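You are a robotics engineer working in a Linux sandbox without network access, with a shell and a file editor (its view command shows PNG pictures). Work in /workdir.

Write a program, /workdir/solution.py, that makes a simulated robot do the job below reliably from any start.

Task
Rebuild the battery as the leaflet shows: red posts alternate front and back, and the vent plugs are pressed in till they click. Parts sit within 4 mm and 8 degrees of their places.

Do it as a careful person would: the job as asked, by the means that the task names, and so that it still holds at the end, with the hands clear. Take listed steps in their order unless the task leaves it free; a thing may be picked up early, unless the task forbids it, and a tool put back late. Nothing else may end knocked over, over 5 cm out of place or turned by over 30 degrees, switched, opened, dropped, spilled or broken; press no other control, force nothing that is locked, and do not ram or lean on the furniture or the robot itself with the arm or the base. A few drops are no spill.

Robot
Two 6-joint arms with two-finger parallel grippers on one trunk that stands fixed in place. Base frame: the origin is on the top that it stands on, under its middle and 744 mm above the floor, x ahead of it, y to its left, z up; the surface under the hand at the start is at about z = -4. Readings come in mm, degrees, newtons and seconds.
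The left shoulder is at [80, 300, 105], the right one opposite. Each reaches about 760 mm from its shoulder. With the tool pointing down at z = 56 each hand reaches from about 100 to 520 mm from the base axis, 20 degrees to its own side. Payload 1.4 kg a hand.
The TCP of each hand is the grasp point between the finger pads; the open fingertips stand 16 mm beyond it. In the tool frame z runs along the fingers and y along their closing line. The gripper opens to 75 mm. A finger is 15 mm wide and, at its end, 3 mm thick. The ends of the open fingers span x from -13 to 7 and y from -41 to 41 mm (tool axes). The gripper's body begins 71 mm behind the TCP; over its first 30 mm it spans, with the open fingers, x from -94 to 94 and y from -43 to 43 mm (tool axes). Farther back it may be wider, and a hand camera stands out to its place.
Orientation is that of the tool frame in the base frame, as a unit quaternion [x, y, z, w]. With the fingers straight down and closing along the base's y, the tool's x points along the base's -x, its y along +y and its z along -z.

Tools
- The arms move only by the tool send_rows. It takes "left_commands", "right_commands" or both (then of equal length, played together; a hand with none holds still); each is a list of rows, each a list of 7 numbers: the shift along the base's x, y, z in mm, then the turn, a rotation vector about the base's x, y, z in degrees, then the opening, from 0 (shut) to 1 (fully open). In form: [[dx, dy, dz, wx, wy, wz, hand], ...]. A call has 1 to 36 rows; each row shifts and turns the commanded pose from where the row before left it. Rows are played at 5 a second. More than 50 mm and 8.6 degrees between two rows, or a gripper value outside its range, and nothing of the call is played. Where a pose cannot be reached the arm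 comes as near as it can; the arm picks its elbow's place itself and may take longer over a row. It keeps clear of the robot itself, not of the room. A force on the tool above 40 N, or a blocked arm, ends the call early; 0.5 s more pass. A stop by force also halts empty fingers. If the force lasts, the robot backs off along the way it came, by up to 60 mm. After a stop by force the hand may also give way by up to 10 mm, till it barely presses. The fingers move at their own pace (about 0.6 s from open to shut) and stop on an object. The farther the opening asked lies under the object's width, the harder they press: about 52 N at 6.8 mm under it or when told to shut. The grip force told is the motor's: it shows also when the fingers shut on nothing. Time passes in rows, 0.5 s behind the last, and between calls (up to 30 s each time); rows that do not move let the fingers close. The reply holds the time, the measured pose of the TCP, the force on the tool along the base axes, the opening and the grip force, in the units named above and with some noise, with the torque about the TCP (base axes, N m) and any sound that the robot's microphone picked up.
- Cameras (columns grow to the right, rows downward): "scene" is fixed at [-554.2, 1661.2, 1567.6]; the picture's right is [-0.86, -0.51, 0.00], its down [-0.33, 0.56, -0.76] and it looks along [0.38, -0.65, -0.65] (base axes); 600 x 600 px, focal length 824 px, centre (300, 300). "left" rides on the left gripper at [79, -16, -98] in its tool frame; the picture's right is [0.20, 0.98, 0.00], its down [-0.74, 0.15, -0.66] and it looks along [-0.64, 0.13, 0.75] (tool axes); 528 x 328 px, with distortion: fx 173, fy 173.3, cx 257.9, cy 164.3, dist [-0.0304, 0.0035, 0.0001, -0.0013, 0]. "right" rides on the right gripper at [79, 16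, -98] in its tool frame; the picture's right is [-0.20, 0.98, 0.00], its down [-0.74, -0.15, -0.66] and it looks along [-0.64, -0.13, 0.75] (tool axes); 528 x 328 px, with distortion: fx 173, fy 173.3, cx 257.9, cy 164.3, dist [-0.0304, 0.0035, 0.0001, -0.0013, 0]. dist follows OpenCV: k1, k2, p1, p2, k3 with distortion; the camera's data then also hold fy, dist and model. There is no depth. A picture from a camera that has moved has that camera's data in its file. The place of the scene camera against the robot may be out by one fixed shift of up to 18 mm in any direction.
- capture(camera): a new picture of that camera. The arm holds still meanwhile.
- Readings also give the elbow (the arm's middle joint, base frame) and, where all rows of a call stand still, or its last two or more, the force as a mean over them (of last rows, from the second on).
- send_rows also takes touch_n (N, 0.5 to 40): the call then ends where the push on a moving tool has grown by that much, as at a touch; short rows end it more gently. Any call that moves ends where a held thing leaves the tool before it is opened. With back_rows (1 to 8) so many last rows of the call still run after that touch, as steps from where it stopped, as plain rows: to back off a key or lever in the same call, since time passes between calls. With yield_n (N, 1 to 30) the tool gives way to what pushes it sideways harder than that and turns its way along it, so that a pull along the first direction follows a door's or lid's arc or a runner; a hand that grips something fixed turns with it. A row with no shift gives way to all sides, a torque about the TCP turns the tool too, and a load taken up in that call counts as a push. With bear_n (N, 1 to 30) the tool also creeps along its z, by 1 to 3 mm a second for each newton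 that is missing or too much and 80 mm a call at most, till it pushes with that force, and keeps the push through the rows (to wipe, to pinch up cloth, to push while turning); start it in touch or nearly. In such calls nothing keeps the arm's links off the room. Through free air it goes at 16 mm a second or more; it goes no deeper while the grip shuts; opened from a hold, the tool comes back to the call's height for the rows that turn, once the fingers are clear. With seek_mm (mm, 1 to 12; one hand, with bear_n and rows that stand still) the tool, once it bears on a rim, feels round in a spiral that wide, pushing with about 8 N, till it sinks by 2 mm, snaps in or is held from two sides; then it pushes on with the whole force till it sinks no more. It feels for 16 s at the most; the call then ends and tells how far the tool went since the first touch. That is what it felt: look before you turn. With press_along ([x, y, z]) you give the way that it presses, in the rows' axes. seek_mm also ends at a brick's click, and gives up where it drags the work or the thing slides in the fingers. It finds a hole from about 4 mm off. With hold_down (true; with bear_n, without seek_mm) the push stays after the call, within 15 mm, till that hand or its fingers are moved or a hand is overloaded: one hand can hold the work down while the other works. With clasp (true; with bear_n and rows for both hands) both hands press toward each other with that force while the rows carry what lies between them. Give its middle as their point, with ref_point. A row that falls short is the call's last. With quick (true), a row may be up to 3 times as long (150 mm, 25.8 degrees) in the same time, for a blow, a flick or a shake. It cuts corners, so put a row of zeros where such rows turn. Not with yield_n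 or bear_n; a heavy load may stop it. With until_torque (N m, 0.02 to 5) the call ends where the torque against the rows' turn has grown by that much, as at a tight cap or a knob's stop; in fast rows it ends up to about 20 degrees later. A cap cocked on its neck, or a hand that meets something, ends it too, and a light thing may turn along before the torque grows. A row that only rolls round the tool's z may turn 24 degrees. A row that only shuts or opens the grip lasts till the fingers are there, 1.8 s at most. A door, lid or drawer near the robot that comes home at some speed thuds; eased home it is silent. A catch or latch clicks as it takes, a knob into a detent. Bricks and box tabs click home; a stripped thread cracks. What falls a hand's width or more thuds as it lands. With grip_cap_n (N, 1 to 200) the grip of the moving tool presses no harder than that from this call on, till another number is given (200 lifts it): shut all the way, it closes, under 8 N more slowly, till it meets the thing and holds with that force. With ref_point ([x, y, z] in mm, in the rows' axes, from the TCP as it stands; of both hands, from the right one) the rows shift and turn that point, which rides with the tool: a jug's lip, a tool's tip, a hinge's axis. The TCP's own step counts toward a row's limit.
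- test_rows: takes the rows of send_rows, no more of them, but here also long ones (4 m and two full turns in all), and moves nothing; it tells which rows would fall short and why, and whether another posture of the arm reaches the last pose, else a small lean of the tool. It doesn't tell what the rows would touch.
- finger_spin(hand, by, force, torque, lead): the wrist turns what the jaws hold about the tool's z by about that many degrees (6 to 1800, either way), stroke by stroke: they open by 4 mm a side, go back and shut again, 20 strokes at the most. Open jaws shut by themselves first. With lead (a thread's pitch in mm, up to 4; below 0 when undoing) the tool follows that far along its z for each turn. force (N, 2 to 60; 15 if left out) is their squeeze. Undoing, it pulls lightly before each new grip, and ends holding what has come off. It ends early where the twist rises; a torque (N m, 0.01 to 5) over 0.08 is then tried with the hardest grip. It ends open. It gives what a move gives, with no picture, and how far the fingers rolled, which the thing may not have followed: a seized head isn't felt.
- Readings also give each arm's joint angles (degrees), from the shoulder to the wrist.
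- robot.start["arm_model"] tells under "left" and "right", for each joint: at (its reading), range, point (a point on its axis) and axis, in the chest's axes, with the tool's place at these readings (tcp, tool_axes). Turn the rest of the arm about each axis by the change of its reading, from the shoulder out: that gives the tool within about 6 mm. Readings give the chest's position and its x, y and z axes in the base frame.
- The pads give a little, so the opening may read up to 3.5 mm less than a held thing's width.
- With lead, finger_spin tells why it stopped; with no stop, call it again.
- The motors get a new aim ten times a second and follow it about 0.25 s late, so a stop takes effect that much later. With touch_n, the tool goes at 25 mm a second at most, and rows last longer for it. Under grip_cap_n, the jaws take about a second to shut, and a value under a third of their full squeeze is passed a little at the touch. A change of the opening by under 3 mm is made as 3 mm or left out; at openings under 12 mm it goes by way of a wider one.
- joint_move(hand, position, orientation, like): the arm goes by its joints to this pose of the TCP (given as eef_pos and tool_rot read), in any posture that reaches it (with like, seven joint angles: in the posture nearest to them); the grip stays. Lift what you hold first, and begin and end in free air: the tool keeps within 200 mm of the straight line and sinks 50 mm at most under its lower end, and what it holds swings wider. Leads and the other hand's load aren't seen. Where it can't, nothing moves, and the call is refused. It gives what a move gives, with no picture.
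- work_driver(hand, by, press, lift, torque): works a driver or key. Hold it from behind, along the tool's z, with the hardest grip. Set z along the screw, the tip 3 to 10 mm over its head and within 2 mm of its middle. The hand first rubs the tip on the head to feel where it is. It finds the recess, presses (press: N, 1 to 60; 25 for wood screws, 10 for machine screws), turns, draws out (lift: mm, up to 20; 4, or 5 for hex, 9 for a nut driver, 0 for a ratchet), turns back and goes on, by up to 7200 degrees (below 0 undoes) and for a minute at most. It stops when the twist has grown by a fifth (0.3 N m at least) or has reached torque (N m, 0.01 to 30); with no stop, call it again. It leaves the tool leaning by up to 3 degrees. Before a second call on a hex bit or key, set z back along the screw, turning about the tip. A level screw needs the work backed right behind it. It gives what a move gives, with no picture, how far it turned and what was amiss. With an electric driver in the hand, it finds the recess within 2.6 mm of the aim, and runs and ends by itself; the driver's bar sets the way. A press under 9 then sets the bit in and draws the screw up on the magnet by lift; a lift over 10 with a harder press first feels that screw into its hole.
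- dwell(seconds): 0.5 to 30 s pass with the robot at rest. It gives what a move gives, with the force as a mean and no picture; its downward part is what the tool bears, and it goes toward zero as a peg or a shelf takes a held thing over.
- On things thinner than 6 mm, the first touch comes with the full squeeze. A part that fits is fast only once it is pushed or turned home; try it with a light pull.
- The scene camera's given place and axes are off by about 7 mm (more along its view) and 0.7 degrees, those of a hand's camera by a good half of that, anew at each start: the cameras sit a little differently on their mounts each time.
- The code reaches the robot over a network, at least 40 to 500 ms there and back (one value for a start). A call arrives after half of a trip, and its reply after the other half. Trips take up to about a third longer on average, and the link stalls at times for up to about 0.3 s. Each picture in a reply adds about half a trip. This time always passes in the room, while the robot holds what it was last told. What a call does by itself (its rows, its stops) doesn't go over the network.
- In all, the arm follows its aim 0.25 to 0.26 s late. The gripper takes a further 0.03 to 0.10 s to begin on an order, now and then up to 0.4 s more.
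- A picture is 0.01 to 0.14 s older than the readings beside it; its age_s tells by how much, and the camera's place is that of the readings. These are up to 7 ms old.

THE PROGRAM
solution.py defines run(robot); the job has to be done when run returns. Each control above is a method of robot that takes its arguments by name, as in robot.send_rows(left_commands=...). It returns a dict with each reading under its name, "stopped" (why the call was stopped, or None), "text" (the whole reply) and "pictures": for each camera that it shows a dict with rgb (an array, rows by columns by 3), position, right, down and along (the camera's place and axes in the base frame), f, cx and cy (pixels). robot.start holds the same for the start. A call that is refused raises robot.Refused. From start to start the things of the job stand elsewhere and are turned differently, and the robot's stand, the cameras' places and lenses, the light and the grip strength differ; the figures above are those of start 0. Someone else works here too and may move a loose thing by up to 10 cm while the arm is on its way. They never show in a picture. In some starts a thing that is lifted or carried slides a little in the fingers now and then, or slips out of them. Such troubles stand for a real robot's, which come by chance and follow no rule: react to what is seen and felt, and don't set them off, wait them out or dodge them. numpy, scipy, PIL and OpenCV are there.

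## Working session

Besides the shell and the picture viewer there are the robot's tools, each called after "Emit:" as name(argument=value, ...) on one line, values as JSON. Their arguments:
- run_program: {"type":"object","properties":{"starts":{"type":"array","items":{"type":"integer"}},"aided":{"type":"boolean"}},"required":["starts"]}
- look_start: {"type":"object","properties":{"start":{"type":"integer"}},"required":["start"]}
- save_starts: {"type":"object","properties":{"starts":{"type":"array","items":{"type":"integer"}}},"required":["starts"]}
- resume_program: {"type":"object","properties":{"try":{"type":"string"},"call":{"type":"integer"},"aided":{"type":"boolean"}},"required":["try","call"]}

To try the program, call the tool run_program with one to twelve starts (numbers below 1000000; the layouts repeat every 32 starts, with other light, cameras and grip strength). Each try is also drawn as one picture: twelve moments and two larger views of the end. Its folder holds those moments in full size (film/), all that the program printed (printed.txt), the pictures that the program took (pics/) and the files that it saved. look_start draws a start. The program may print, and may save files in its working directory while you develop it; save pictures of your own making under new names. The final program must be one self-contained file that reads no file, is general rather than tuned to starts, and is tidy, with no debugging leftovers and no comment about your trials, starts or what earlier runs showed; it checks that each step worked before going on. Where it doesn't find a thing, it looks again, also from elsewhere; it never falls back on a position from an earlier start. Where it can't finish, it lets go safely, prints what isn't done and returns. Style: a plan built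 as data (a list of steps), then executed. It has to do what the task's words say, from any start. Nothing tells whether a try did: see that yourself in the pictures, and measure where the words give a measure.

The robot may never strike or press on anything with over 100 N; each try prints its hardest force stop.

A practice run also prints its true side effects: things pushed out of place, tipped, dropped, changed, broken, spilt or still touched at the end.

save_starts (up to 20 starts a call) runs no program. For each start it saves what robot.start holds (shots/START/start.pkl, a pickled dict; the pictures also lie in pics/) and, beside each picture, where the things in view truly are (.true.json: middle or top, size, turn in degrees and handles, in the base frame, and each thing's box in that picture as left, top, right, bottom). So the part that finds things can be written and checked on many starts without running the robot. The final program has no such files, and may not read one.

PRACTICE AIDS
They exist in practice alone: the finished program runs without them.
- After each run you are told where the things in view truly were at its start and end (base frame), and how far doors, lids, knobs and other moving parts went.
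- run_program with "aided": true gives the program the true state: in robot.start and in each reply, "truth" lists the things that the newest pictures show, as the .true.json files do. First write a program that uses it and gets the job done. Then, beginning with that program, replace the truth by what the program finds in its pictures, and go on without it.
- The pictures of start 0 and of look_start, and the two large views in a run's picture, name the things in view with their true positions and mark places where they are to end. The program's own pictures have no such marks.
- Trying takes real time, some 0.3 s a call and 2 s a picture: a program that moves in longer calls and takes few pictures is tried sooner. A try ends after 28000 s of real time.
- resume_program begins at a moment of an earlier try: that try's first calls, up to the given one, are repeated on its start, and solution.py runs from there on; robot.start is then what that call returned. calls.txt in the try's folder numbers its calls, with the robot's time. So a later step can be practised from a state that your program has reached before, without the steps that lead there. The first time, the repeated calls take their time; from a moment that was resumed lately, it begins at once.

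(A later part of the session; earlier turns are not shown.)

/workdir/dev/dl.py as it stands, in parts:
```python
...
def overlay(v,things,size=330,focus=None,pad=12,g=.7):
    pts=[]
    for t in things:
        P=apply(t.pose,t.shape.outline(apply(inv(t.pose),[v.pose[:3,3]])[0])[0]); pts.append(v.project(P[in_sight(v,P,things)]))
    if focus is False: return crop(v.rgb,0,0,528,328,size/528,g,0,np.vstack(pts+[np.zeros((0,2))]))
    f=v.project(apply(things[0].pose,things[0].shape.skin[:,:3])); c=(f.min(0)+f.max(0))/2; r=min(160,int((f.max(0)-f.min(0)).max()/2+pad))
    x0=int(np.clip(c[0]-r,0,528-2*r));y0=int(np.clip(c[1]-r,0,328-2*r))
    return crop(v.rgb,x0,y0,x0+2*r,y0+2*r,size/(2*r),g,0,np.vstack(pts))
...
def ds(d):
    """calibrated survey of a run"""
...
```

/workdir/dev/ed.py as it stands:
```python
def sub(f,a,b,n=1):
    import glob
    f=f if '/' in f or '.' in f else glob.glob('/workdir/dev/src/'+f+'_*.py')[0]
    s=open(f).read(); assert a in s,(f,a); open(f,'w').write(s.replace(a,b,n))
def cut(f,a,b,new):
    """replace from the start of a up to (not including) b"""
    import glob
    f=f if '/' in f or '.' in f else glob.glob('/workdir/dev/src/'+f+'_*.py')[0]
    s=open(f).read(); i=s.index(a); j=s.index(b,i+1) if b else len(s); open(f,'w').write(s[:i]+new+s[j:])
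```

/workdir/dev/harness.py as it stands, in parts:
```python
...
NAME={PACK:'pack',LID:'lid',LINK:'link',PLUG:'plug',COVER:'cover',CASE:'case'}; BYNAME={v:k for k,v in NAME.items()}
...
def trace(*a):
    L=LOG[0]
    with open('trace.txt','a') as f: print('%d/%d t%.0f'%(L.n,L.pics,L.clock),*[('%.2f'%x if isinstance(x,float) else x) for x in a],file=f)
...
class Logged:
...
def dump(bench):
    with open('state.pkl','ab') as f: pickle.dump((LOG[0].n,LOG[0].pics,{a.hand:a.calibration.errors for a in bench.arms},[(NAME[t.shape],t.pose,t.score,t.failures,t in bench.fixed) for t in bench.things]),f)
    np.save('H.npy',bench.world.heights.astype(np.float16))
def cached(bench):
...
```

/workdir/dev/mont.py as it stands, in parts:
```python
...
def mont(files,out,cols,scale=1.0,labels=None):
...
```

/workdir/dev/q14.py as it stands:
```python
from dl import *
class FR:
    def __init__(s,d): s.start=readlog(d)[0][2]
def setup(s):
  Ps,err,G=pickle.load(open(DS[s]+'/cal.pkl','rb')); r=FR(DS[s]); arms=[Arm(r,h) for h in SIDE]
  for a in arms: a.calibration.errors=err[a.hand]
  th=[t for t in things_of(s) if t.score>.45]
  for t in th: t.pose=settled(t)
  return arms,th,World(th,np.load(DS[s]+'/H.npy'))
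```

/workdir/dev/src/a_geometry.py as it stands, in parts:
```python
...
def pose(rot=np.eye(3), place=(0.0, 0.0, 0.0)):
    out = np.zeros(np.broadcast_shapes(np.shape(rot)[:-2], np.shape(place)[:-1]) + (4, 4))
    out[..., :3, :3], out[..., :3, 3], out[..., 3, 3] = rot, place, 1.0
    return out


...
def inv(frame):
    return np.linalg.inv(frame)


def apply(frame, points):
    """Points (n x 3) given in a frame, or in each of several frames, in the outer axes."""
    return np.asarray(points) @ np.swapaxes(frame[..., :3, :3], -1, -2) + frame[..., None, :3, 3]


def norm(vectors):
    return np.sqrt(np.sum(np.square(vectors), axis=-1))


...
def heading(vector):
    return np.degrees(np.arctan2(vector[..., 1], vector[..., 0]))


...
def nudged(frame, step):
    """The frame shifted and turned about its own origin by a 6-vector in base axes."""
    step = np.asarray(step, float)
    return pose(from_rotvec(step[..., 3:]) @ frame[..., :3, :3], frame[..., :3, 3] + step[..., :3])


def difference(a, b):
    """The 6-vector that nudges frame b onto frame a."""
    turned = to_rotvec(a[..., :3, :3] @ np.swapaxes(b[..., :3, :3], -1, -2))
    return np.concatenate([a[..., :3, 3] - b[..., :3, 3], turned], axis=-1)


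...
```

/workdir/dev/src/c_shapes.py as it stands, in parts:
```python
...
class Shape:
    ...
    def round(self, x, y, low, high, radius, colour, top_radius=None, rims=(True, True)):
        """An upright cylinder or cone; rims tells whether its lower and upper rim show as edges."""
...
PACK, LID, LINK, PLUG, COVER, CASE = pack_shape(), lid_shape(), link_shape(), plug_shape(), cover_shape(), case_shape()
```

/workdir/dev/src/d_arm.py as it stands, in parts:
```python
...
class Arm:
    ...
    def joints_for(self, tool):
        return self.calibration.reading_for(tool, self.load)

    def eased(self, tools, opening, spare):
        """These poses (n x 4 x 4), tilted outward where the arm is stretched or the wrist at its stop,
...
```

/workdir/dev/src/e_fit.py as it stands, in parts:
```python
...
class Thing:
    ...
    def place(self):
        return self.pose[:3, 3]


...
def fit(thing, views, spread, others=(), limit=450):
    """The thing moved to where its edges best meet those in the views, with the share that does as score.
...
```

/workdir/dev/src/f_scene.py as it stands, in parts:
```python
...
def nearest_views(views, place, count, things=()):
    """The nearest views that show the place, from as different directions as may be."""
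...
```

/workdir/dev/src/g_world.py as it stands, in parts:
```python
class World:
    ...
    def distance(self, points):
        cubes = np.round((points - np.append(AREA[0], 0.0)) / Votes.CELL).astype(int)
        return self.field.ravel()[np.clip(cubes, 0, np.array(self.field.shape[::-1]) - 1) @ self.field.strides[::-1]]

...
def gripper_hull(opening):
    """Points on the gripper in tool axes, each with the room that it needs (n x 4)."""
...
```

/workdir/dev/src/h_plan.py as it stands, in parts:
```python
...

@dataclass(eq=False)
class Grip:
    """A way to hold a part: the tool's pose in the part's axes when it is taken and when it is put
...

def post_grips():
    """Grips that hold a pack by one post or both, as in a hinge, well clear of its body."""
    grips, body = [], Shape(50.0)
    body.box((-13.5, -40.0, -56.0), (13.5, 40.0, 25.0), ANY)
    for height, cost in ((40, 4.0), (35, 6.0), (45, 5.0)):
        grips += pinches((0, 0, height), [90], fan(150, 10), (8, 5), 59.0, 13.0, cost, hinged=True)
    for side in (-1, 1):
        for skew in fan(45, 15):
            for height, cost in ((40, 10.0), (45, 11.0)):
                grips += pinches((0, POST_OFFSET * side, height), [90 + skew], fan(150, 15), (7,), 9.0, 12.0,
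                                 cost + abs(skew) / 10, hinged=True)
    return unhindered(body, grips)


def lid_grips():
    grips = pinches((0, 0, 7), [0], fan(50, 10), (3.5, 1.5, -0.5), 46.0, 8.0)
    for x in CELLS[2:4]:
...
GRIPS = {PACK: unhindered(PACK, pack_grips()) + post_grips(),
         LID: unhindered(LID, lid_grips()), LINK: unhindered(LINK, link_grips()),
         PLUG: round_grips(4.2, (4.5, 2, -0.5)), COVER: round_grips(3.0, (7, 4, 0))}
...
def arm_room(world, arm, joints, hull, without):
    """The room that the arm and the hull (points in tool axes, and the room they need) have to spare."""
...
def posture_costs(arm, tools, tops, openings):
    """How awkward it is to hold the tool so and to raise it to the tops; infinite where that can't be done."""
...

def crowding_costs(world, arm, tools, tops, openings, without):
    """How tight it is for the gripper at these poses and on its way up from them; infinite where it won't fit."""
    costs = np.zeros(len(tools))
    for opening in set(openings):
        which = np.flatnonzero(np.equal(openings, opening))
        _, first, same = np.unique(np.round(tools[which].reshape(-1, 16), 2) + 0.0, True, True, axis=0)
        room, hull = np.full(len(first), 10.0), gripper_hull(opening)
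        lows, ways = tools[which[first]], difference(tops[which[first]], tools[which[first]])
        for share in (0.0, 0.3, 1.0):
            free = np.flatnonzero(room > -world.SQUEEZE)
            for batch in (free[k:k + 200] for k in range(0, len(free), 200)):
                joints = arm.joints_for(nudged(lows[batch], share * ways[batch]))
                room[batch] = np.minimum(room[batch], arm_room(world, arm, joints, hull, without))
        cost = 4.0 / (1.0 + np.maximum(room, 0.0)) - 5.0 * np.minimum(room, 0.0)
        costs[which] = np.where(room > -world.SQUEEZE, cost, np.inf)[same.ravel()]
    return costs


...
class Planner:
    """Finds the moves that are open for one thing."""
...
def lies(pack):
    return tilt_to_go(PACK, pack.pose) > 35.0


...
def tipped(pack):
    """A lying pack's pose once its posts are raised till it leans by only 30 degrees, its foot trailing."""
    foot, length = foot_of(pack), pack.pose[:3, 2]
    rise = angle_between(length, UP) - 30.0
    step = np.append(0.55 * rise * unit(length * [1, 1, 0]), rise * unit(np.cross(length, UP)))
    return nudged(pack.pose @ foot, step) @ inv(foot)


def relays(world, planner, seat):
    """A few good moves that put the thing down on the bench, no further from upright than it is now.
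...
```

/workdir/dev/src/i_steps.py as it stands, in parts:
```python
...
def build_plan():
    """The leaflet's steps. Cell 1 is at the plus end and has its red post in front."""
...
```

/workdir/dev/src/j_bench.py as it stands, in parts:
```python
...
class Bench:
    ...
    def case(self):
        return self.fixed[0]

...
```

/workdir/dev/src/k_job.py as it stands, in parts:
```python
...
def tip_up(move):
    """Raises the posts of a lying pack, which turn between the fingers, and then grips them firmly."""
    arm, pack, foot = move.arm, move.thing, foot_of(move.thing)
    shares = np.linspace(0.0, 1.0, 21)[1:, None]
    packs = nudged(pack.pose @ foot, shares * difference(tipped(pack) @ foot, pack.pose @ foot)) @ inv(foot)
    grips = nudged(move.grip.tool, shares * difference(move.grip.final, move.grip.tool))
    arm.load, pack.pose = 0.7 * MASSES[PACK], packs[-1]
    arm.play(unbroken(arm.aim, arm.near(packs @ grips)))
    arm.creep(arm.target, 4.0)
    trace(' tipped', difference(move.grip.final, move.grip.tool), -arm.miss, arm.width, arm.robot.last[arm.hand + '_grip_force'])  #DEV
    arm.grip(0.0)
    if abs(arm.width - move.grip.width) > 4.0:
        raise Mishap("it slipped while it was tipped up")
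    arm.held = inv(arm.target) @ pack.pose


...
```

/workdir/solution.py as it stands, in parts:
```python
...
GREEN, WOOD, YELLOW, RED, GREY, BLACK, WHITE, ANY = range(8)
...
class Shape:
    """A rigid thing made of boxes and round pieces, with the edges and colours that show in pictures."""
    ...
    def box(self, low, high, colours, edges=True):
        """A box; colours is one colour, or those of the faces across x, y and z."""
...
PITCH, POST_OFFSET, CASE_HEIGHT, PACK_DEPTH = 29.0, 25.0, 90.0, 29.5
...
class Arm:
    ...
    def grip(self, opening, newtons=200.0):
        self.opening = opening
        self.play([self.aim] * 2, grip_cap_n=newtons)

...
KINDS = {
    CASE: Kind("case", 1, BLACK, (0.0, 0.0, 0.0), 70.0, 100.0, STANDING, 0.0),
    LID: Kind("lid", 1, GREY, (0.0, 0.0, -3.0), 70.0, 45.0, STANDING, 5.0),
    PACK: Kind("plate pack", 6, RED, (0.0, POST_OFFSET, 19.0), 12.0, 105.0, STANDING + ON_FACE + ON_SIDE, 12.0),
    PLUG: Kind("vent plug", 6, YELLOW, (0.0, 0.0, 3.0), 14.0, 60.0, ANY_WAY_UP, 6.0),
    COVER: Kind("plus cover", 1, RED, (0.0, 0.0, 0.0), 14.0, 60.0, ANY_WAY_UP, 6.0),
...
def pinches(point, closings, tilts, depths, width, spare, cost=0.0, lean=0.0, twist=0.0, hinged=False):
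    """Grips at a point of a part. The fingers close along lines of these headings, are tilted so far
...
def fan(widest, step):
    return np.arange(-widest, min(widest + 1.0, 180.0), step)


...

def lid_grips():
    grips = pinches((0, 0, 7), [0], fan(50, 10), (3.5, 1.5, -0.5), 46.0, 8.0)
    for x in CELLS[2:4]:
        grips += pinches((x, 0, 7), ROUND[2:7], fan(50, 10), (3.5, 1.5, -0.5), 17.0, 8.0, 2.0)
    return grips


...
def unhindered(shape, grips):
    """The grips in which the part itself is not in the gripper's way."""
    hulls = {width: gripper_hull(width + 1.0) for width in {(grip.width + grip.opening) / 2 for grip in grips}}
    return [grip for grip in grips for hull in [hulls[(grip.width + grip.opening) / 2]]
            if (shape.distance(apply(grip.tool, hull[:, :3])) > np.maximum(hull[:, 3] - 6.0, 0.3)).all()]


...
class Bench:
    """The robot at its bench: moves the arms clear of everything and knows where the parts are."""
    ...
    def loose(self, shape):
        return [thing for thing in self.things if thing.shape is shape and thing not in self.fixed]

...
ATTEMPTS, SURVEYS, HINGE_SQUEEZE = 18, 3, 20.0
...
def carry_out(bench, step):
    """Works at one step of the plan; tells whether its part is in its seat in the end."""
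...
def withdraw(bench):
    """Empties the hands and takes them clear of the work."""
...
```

```bash
cd /workdir/dev; cat > q29.py <<'EOF'
from q14 import *
for s in map(int,sys.argv[1:]):
    arms,th,W=setup(s); case=th[0]; plan=build_plan()
    packs=[t for t in th if t.shape is PACK]; L=[t for t in packs if lies(t)][0]
    for t,st in zip([t for t in packs if t is not L],plan): t.pose=case.pose@st.seat
    print('==',s,L.place,'axis',L.pose[:3,2],'x',L.pose[:3,0],'case',case.place,heading(case.pose[:3,0]))
    print([(NAME[t.shape],t.place.round()) for t in th if norm((t.place-L.place)[:2])<130 and t is not L])
    ev=np.array([g for g in GRIPS[PACK] if g.hinged]); print(len(ev))
    for a in arms:
        tools=L.pose@np.array([g.tool for g in ev]); op=np.array([g.opening for g in ev]); ok=np.isfinite(posture_costs(a,tools,tools,op))
        g=ev[ok]; tools=tools[ok]; op=op[ok]
        if not len(g): continue
        w=tipped(L)@np.array([x.final for x in g]); tops=a.eased(w,op,1.6); c=posture_costs(a,tools,tops,op); ok=np.isfinite(c)
        c0=crowding_costs(W,a,tools[ok],tools[ok],op[ok],[L]); c1=crowding_costs(W,a,tools[ok],tops[ok],op[ok],[L]);c2=crowding_costs(W,a,tops[ok],tops[ok],op[ok],[L])
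        print(a.hand,len(g),ok.sum(),np.isfinite(c0).sum(),np.isfinite(c1).sum(),np.isfinite(c0+c2).sum())
        tot=c[ok]+np.maximum(c0,c2)+[x.cost for x in g[ok]]
        for k in np.argsort(tot)[:4]: print('  ',g[ok][k].width,tools[ok][k][:3,2],tops[ok][k][:3,2],c[ok][k].round(1),c0[k].round(1),c1[k].round(1),c2[k].round(1))
    P=Planner(W,arms,L,hinged=True); print([(a.hand,len(g),c.min()) for a,g,c in P.starts])
    print([(m.cost.round(),m.goal[:3,3].round()) for m in relays(W,P,case.pose@plan[5].seat)])
EOF
python q29.py 13 22 19
```

```text
== 13 [491.78 364.76  12.03] axis [-0.67 -0.74 -0.  ] x [ 0. -0. -1.] case [361.82 285.44  90.  ] -99.22814182529548
[('pack', array([373., 357.,  61.])), ('pack', array([369., 328.,  61.])), ('link', array([441., 290.,   7.]))]
3342
left 518 513 0 0 0
   59.0 [ 0.63  0.7  -0.34] [ 0.34  0.37 -0.87] 7.8 inf inf 0.8
   59.0 [ 0.63  0.7  -0.34] [ 0.12  0.13 -0.98] 7.8 inf inf 0.4
   59.0 [ 0.63  0.7  -0.34] [ 0.55  0.61 -0.57] 7.8 inf inf inf
   59.0 [ 0.58  0.64 -0.5 ] [ 0.34  0.37 -0.87] 5.8 inf inf 0.8
right 21 0 0 0 0
[]
[]
== 22 [348.05   7.39  12.57] axis [-0.35 -0.94 -0.  ] x [ 0. -0.  1.] case [ 285.14 -127.12   90.  ] -95.5326796677803
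[('pack', array([292., -55.,  61.])), ('pack', array([289., -84.,  61.]))]
3342
left 380 285 6 0 6
   59.0 [-0.23 -0.6  -0.77] [-0.12 -0.32 -0.94] 2.6 19.1 inf 0.4
   59.0 [-0.23 -0.6  -0.77] [ 0.1   0.   -0.99] 3.5 19.1 inf 0.5
   59.0 [-0.23 -0.6  -0.77] [ 0.38  0.24 -0.89] 3.8 19.1 inf 35.7
   9.0 [-0.39 -0.39 -0.84] [-0.2  -0.33 -0.92] 3.1 33.1 inf 0.4
right 514 513 0 0 0
   59.0 [ 0.33  0.88 -0.34] [ 0.18  0.47 -0.87] 7.8 inf inf 0.7
   59.0 [ 0.33  0.88 -0.34] [ 0.06  0.16 -0.98] 7.8 inf inf 0.4
   59.0 [ 0.33  0.88 -0.34] [ 0.29  0.77 -0.57] 7.8 inf inf inf
   59.0 [ 0.3   0.81 -0.5 ] [ 0.18  0.47 -0.87] 5.8 inf inf 0.7
[]
[]
== 19 [459.91 748.38  22.56] axis [0.27 0.95 0.17] x [ 0.08  0.15 -0.98] case [375.66 341.22  90.  ] -104.05792501223495
[]
3342
left 24 6 1 1 1
   59.0 [ 0.24  0.73 -0.65] [ 0.33  0.56 -0.76] 4.8 31.9 31.9 0.4
   9.0 [ 0.42  0.54 -0.73] [ 0.51  0.46 -0.72] 3.1 inf inf 0.4
   9.0 [ 0.61  0.47 -0.64] [ 0.61  0.3  -0.74] 5.3 inf inf 0.7
   9.0 [ 0.42  0.54 -0.73] [ 0.46  0.43 -0.78] 4.0 inf inf 0.4
[('left', 1, np.float64(45.84277798825289))]
[(np.float64(50.0), array([270., 460.,  55.])), (np.float64(50.0), array([270., 460.,  55.])), (np.float64(50.0), array([210., 500.,  55.])), (np.float64(50.0), array([290., 620.,  55.])), (np.float64(50.0), array([290., 620.,  55.])), (np.float64(50.0), array([290., 620.,  55.])), (np.float64(50.0), array([470., 300.,  55.])), (np.float64(69.0), array([450., 460.,  55.]))]
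```

```bash
cd /workdir/dev; cat > e2.py <<'EOF'
from ed import *
cut('h','def post_grips','def lid_grips','''def post_grips():
    """Grips that hold a pack by one post or both, as in a hinge; low down, the fingers may meet the straps first."""
    clear, low, body = [], [], Shape(50.0)
    body.box((-13.5, -40.0, -56.0), (13.5, 40.0, 24.5), ANY)
    for height, cost in ((40, 4.0), (35, 6.0), (45, 5.0)):
        clear += pinches((0, 0, height), [90], fan(150, 10), (8, 5), 59.0, 13.0, cost, hinged=True)
        for side in (-1, 1):
            for skew in fan(45, 15):
                clear += pinches((0, POST_OFFSET * side, height), [90 + skew], fan(150, 15), (7,), 9.0, 12.0,
                                 cost + 6.0 + abs(skew) / 10, hinged=True)
    for height in (27, 31, 35):
        low += pinches((0, 0, height), [90], fan(150, 10), (8, 5), 61.5, 10.5, 9.0, hinged=True)
    return unhindered(body, clear) + unhindered(PACK, low)


''')
sub('k','if abs(arm.width - move.grip.width) > 4.0:','if abs(arm.width - move.grip.width) > 5.5:')
EOF
python e2.py; python q29.py 13 22 19 7 | cut -c1-200
cat > x5.py <<'EOF'
LIMIT=130; ATTEMPTS=4; SURVEYS=0
def run(robot):
    robot=Logged(robot); bench=Bench(robot); s=cached(bench); plan=build_plan()
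    for t in bench.loose(PACK):
        if not lies(t): t.failures=[('x',np.eye(4))]*9
    KINDS[PACK]=replace(KINDS[PACK],count=1)
    try:
        print(carry_out(bench, plan[2]))
        withdraw(bench)
    except BaseException: trace(traceback.format_exc())
    dump(bench); print('cpu %.0f'%time.process_time(),'MB',resource.getrusage(0).ru_maxrss//1024)
EOF
cat src/*.py harness.py x5.py > ../solution.py; time python ../solution.py
```

```text
== 13 [491.78 364.76  12.03] axis [-0.67 -0.74 -0.  ] x [ 0. -0. -1.] case [361.82 285.44  90.  ] -99.22814182529548
[('pack', array([373., 357.,  61.])), ('pack', array([369., 328.,  61.])), ('link', array([441., 290.,   7.]))]
5182
left 790 784 4 4 3
   9.0 [ 0. -0. -1.] [ 0.34  0.37 -0.87] 0.0 35.9 35.9 0.4
   9.0 [ 0. -0. -1.] [ 0.08  0.07 -0.99] 0.8 35.9 35.9 0.4
   9.0 [ 0. -0. -1.] [ 0.1  -0.23 -0.97] 1.4 35.9 35.9 0.4
   61.5 [ 0.58  0.64 -0.5 ] [ 0.34  0.37 -0.87] 5.8 inf inf 1.2
right 24 0 0 0 0
[('left', 4, np.float64(49.15217094552368))]
[(np.float64(50.0), array([250., 320.,  55.])), (np.float64(50.0), array([250., 320.,  55.])), (np.float64(50.0), array([250., 320.,  55.])), (np.float64(50.0), array([250., 320.,  55.])), (np.float64
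== 22 [348.05   7.39  12.57] axis [-0.35 -0.94 -0.  ] x [ 0. -0.  1.] case [ 285.14 -127.12   90.  ] -95.5326796677803
[('pack', array([292., -55.,  61.])), ('pack', array([289., -84.,  61.]))]
5182
left 588 438 21 0 16
   61.5 [-0.23 -0.6  -0.77] [-0.12 -0.32 -0.94] 2.6 1.0 inf 0.4
   61.5 [-0.23 -0.6  -0.77] [-0.12 -0.32 -0.94] 2.6 0.7 inf 0.4
   61.5 [-0.23 -0.6  -0.77] [ 0.08  0.02 -1.  ] 3.5 1.0 inf 0.7
   61.5 [-0.23 -0.6  -0.77] [ 0.08  0.02 -1.  ] 3.7 0.7 inf 0.7
right 782 781 0 0 0
   59.0 [ 0.33  0.88 -0.34] [ 0.18  0.47 -0.87] 7.8 inf inf 0.7
   59.0 [ 0.33  0.88 -0.34] [ 0.06  0.16 -0.98] 7.8 inf inf 0.4
   59.0 [ 0.33  0.88 -0.34] [ 0.29  0.77 -0.57] 7.8 inf inf inf
   59.0 [ 0.3   0.81 -0.5 ] [ 0.18  0.47 -0.87] 5.8 inf inf 0.7
[]
[]
== 19 [459.91 748.38  22.56] axis [0.27 0.95 0.17] x [ 0.08  0.15 -0.98] case [375.66 341.22  90.  ] -104.05792501223495
[]
5182
left 40 10 3 3 3
   61.5 [ 0.24  0.73 -0.65] [ 0.32  0.54 -0.78] 4.6 6.9 6.9 0.4
   61.5 [ 0.24  0.73 -0.65] [ 0.32  0.54 -0.78] 4.5 11.9 11.9 0.4
   59.0 [ 0.24  0.73 -0.65] [ 0.33  0.56 -0.76] 4.8 31.9 31.9 0.4
   9.0 [ 0.42  0.54 -0.73] [ 0.51  0.46 -0.72] 3.1 inf inf 0.4
[('left', 2, np.float64(25.907393796663918))]
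[(np.float64(30.0), array([270., 460.,  55.])), (np.float64(30.0), array([270., 460.,  55.])), (np.float64(30.0), array([210., 500.,  55.])), (np.float64(30.0), array([290., 620.,  55.])), (np.float64
== 7 [477.41 -46.68  21.13] axis [ 0.98 -0.04  0.17] x [ 0.17 -0.01 -0.99] case [ 275.13 -247.16   90.  ] -88.96599263920521
[]
5182
left 148 55 48 48 48
   61.5 [ 0.49 -0.02 -0.87] [ 0.45 -0.11 -0.89] 2.9 0.8 0.8 0.4
   59.0 [ 0.64 -0.03 -0.77] [ 0.49 -0.13 -0.86] 2.5 4.5 4.5 0.4
   61.5 [ 0.49 -0.02 -0.87] [ 0.45 -0.11 -0.89] 2.1 0.5 0.5 0.4
   61.5 [ 0.64 -0.03 -0.77] [ 0.47 -0.12 -0.87] 2.9 1.0 1.0 0.4
right 312 156 56 56 56
   61.5 [ 0.49 -0.02 -0.87] [ 0.34 -0.02 -0.94] 1.4 0.8 0.8 0.4
   59.0 [ 0.64 -0.03 -0.77] [ 0.34 -0.02 -0.94] 2.5 4.5 4.5 0.4
   61.5 [ 0.64 -0.03 -0.77] [ 0.34 -0.02 -0.94] 2.5 0.6 0.6 0.4
   61.5 [ 0.49 -0.02 -0.87] [ 0.34 -0.02 -0.94] 1.4 0.5 0.5 0.4
[('left', 15, np.float64(15.034485506918275)), ('right', 32, np.float64(12.679234531990346))]
[(np.float64(17.0), array([ 410., -320.,   55.])), (np.float64(17.0), array([ 430., -160.,   55.])), (np.float64(17.0), array([ 430., -160.,   55.])), (np.float64(17.0), array([ 150., -140.,   55.])),
real	0m1.950s
user	0m2.084s
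sys	0m0.054s
```

```bash
cd /workdir/dev; cat > e2.py <<'EOF'
from ed import *
cut('h','def crowding_costs','@dataclass\nclass Move','''def crowding_costs(world, arm, tools, tops, openings, without):
    """How tight it is for the gripper at these poses and on its way to the tops; infinite where it won't fit."""
    room, ways = np.full(len(tools), 10.0), difference(tops, tools) if len(tools) else None
    for opening in set(openings):
        hull = gripper_hull(opening)
        for share in (0.0, 0.3, 1.0):
            free = np.flatnonzero(np.equal(openings, opening) & (room > -world.SQUEEZE))
            for batch in (free[k:k + 200] for k in range(0, len(free), 200)):
                joints = arm.joints_for(nudged(tools[batch], share * ways[batch]))
                room[batch] = np.minimum(room[batch], arm_room(world, arm, joints, hull, without))
    return np.where(room > -world.SQUEEZE, 4.0 / (1.0 + np.maximum(room, 0.0)) - 5.0 * np.minimum(room, 0.0), np.inf)


''')
EOF
python e2.py; python q29.py 13 22 | cut -c1-200 | grep -v "^   "; cat > q30.py <<'EOF'
from q14 import *
ims=[]
for s in map(int,sys.argv[1:]):
    arms,th,W=setup(s); L=[t for t in th if t.shape is PACK and lies(t)][0]
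    vs,cal,G=ds(s)
    for v in nearest_views(vs,L.place,3,[t for t in th if t is not L]): ims.append(overlay(v,[L],400,pad=30))
mont(ims,'/workdir/view/a.png',3,1,['']*len(ims))
EOF
python q30.py 13 22 19
```

```text
== 13 [491.78 364.76  12.03] axis [-0.67 -0.74 -0.  ] x [ 0. -0. -1.] case [361.82 285.44  90.  ] -99.22814182529548
[('pack', array([373., 357.,  61.])), ('pack', array([369., 328.,  61.])), ('link', array([441., 290.,   7.]))]
5182
left 790 784 4 3 3
right 24 0 0 0 0
[('left', 3, np.float64(49.15217094552368))]
[(np.float64(50.0), array([250., 320.,  55.])), (np.float64(50.0), array([250., 320.,  55.])), (np.float64(50.0), array([250., 320.,  55.])), (np.float64(50.0), array([250., 320.,  55.])), (np.float64
== 22 [348.05   7.39  12.57] axis [-0.35 -0.94 -0.  ] x [ 0. -0.  1.] case [ 285.14 -127.12   90.  ] -95.5326796677803
[('pack', array([292., -55.,  61.])), ('pack', array([289., -84.,  61.]))]
5182
left 588 438 21 14 16
right 782 781 0 0 0
[('left', 5, np.float64(14.549289123334017))]
[(np.float64(19.0), array([ 410., -140.,   55.])), (np.float64(19.0), array([430., -40.,  55.])), (np.float64(19.0), array([170.,   0.,  55.])), (np.float64(19.0), array([170.,   0.,  55.])), (np.floa
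```

View /workdir/view/a.png

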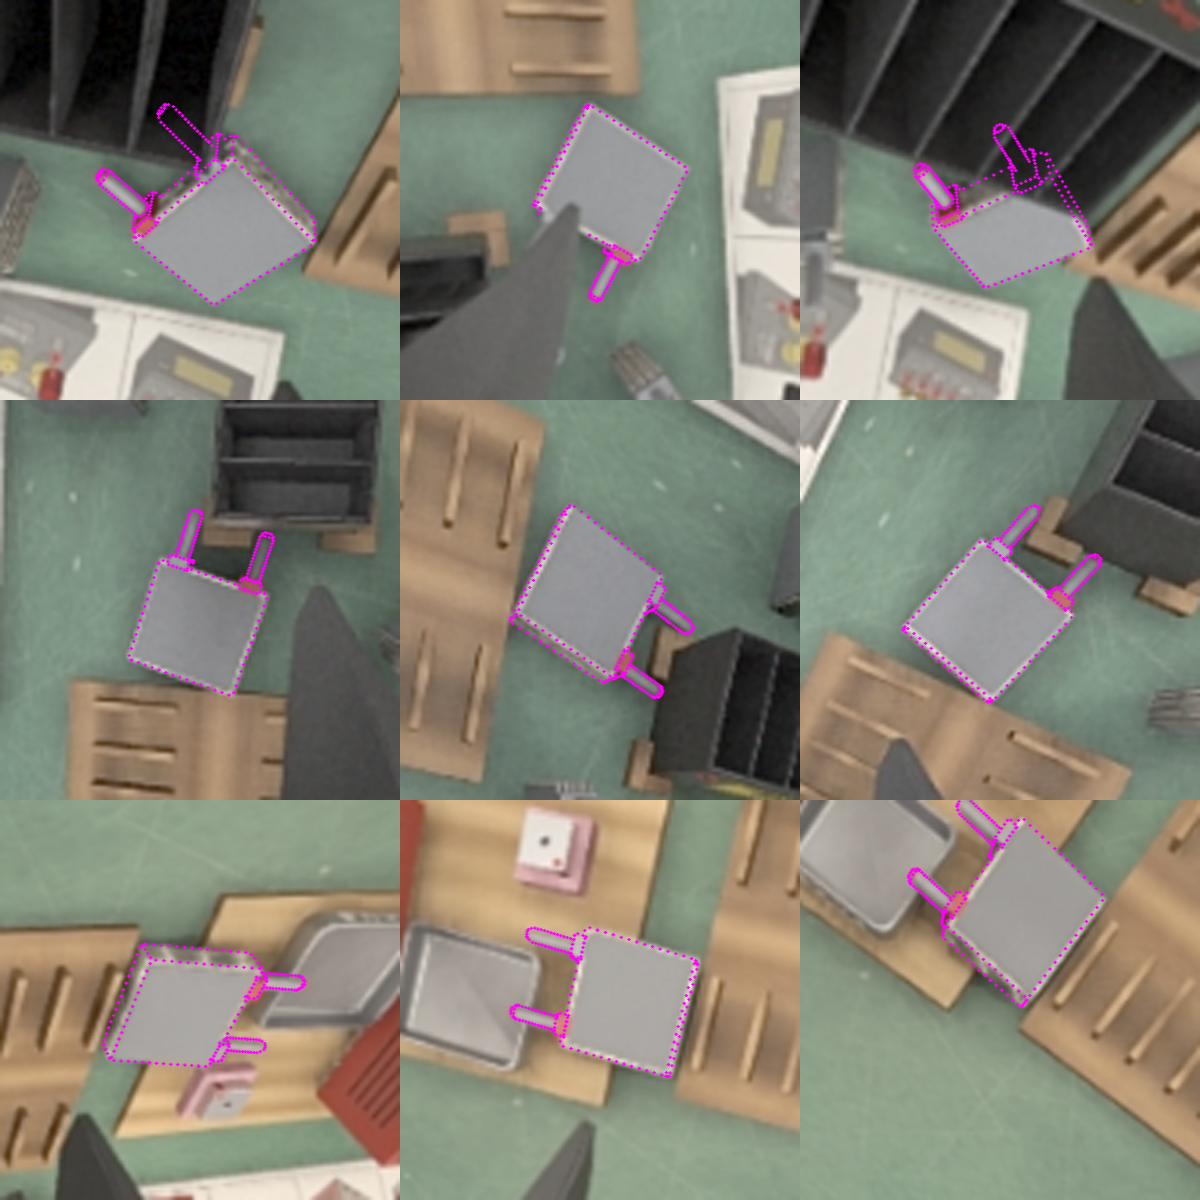

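```bash
cd /workdir/dev; cat > q31.py <<'EOF'
from q14 import *
s=13
arms,th,W=setup(s); case=th[0]; plan=build_plan()
packs=[t for t in th if t.shape is PACK]; L=[t for t in packs if lies(t)][0]
for t,st in zip([t for t in packs if t is not L],plan): t.pose=case.pose@st.seat
a=arms[0]
for lean in (-25,0,25):
  for g in pinches((0,25,40),[90],[-120,-105,-90,-75,-60,60,75,90,105,120],(7,),9.,12.,lean=lean):
    T=L.pose@g.tool
    if T[2,2]>0: continue
    h=gripper_hull(g.opening); P=apply(T,h[:,:3]); d=W.distance(P)-h[:,3]; o=''
    for t in th:
        if t is not L:
            e=t.shape.distance(apply(inv(t.pose),P))-h[:,3]
            if e.min()<3: o+=' %s %.0f %s'%(NAME[t.shape],e.min(),h[e.argmin()].round())
    print(lean,T[:3,2],T[:3,0],'post %.0f'%posture_costs(a,T[None],T[None],21.)[0],'map %.0f'%d.min(),h[d.argmin()].round(),o)
EOF
python q31.py
```

```text
-25 [-0.15 -0.48 -0.87] [ 0.26  0.83 -0.5 ] post inf map 36 [ -44.    0. -150.   36.] 
-25 [-0.08 -0.25 -0.97] [ 0.29  0.92 -0.26] post 1 map 36 [ -44.    0. -150.   36.] 
-25 [ 0. -0. -1.] [ 0.3   0.96 -0.  ] post 0 map 36 [ -44.    0. -150.   36.] 
-25 [ 0.08  0.25 -0.97] [0.29 0.92 0.26] post 0 map 36 [ -44.    0. -150.   36.] 
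-25 [ 0.15  0.48 -0.87] [0.26 0.83 0.5 ] post 1 map 15 [-95. -34. -54.   6.]  link 1 [-44. -21. -24.   3.]
-25 [ 0.46  0.19 -0.87] [-0.8  -0.34 -0.5 ] post 1 map 32 [  8.  21. -24.   3.]  case -47 [  86.  -17. -110.   27.] pack -20 [  86.   17. -110.   27.] pack -33 [  86.    0. -110.   27.] pack -28 [  86.  -17. -110.   27.]
-25 [ 0.24  0.1  -0.97] [-0.89 -0.37 -0.26] post 0 map 36 [  8.  21. -24.   3.]  case -14 [  86.  -17. -110.   27.] pack -4 [  86.   17. -110.   27.] pack -17 [  86.   17. -110.   27.] pack -23 [  86.  -17. -110.   27.] pack -17 [  86.  -17. -110.   27.]
-25 [ 0. -0. -1.] [-0.92 -0.39 -0.  ] post 0 map 18 [-95. -34. -54.   6.]  pack -8 [  86.   17. -110.   27.] pack -13 [  86.   17. -110.   27.] pack -5 [  86.  -17. -110.   27.]
-25 [-0.24 -0.1  -0.97] [-0.89 -0.37  0.26] post inf map -2 [-95. -34. -54.   6.] 
-25 [-0.46 -0.19 -0.87] [-0.8  -0.34  0.5 ] post inf map -20 [-87. -34. -76.  16.] 
0 [-0.34 -0.37 -0.87] [ 0.58  0.64 -0.5 ] post inf map 8 [  86.   17. -110.   27.] 
0 [-0.17 -0.19 -0.97] [ 0.65  0.72 -0.26] post inf map 30 [  86.   17. -110.   27.]  case -0 [-95. -34. -54.   6.]
0 [ 0. -0. -1.] [0.67 0.74 0.  ] post inf map 36 [ -44.    0. -150.   36.]  case -14 [-95. -34. -54.   6.] pack 2 [-52. -34. -76.  16.] pack -4 [-87. -34. -76.  16.] pack -9 [-95. -34. -54.   6.]
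0 [ 0.17  0.19 -0.97] [0.65 0.72 0.26] post inf map 36 [ -44.    0. -150.   36.]  case -30 [-87. -34. -76.  16.] pack 2 [-35. -34. -76.  16.] pack -9 [-70. -34. -76.  16.] pack -23 [-87. -34. -76.  16.] pack -10 [-87. -17. -76.  16.]
0 [ 0.34  0.37 -0.87] [0.58 0.64 0.5 ] post inf map 17 [-95.  22. -54.   6.]  case -36 [-87. -34. -76.  16.] pack 2 [-17. -34. -76.  16.] pack -11 [-52. -34. -76.  16.] pack -23 [-70. -34. -76.  16.] pack -19 [-82. -10. -98.  20.] link -4 [-27. -16.  -7.   2.]
0 [ 0.34  0.37 -0.87] [-0.58 -0.64 -0.5 ] post 1 map 30 [  86.  -17. -110.   27.]  case -42 [  86.   17. -110.   27.] pack -3 [  60.    0. -120.   22.] pack -32 [  86.   17. -110.   27.]
0 [ 0.17  0.19 -0.97] [-0.65 -0.72 -0.26] post 0 map 36 [ -44.    0. -150.   36.]  case -14 [  86.    0. -110.   27.] pack -17 [  86.   17. -110.   27.] pack -17 [  86.   17. -110.   27.]
0 [ 0. -0. -1.] [-0.67 -0.74 -0.  ] post 0 map 35 [-95. -34. -54.   6.]  pack -3 [  86.   17. -110.   27.]
0 [-0.17 -0.19 -0.97] [-0.65 -0.72  0.26] post inf map 16 [-95. -34. -54.   6.] 
0 [-0.34 -0.37 -0.87] [-0.58 -0.64  0.5 ] post inf map -1 [-87. -34. -76.  16.] 
25 [-0.46 -0.19 -0.87] [ 0.8   0.34 -0.5 ] post inf map -24 [  86.   17. -110.   27.] 
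25 [-0.24 -0.1  -0.97] [ 0.89  0.37 -0.26] post inf map 6 [  86.   17. -110.   27.]  case -0 [-95. -10. -54.   6.] pack -3 [-87. -34. -76.  16.]
25 [ 0. -0. -1.] [0.92 0.39 0.  ] post inf map 31 [-27. -16.  -7.   2.]  case -23 [-95. -22. -54.   6.] pack 1 [-70. -34. -76.  16.] pack -11 [-87. -34. -76.  16.] pack -12 [-87. -17. -76.  16.] pack -4 [-87.   0. -76.  16.] pack 2 [-87.  34. -76.  16.]
25 [ 0.24  0.1  -0.97] [0.89 0.37 0.26] post inf map 28 [-31. -21. -24.   3.]  case -43 [-95. -34. -54.   6.] pack -4 [-35. -34. -76.  16.] pack -17 [-70. -34. -76.  16.] pack -22 [-87. -17. -76.  16.] pack -19 [-87.  17. -76.  16.] pack -10 [-87.  34. -76.  16.]
25 [ 0.46  0.19 -0.87] [0.8  0.34 0.5 ] post inf map 25 [-44. -21. -24.   3.]  case -56 [-87. -34. -76.  16.] pack -5 [-17. -34. -76.  16.] pack -19 [-52. -34. -76.  16.] pack -27 [ -44.    0. -110.   36.] pack -32 [ -44.    0. -130.   36.] pack -20 [-87.  34. -76.  16.] link -1 [-35. -10. -15.   3.]
25 [ 0.15  0.48 -0.87] [-0.26 -0.83 -0.5 ] post 1 map 35 [  86.   17. -110.   27.] 
25 [ 0.08  0.25 -0.97] [-0.29 -0.92 -0.26] post 0 map 36 [ -44.    0. -150.   36.] 
25 [ 0. -0. -1.] [-0.3  -0.96  0.  ] post 0 map 36 [ -44.    0. -150.   36.] 
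25 [-0.08 -0.25 -0.97] [-0.29 -0.92  0.26] post 0 map 33 [-95.  22. -54.   6.] 
25 [-0.15 -0.48 -0.87] [-0.26 -0.83  0.5 ] post inf map 6 [-95.  10. -54.   6.] 
```

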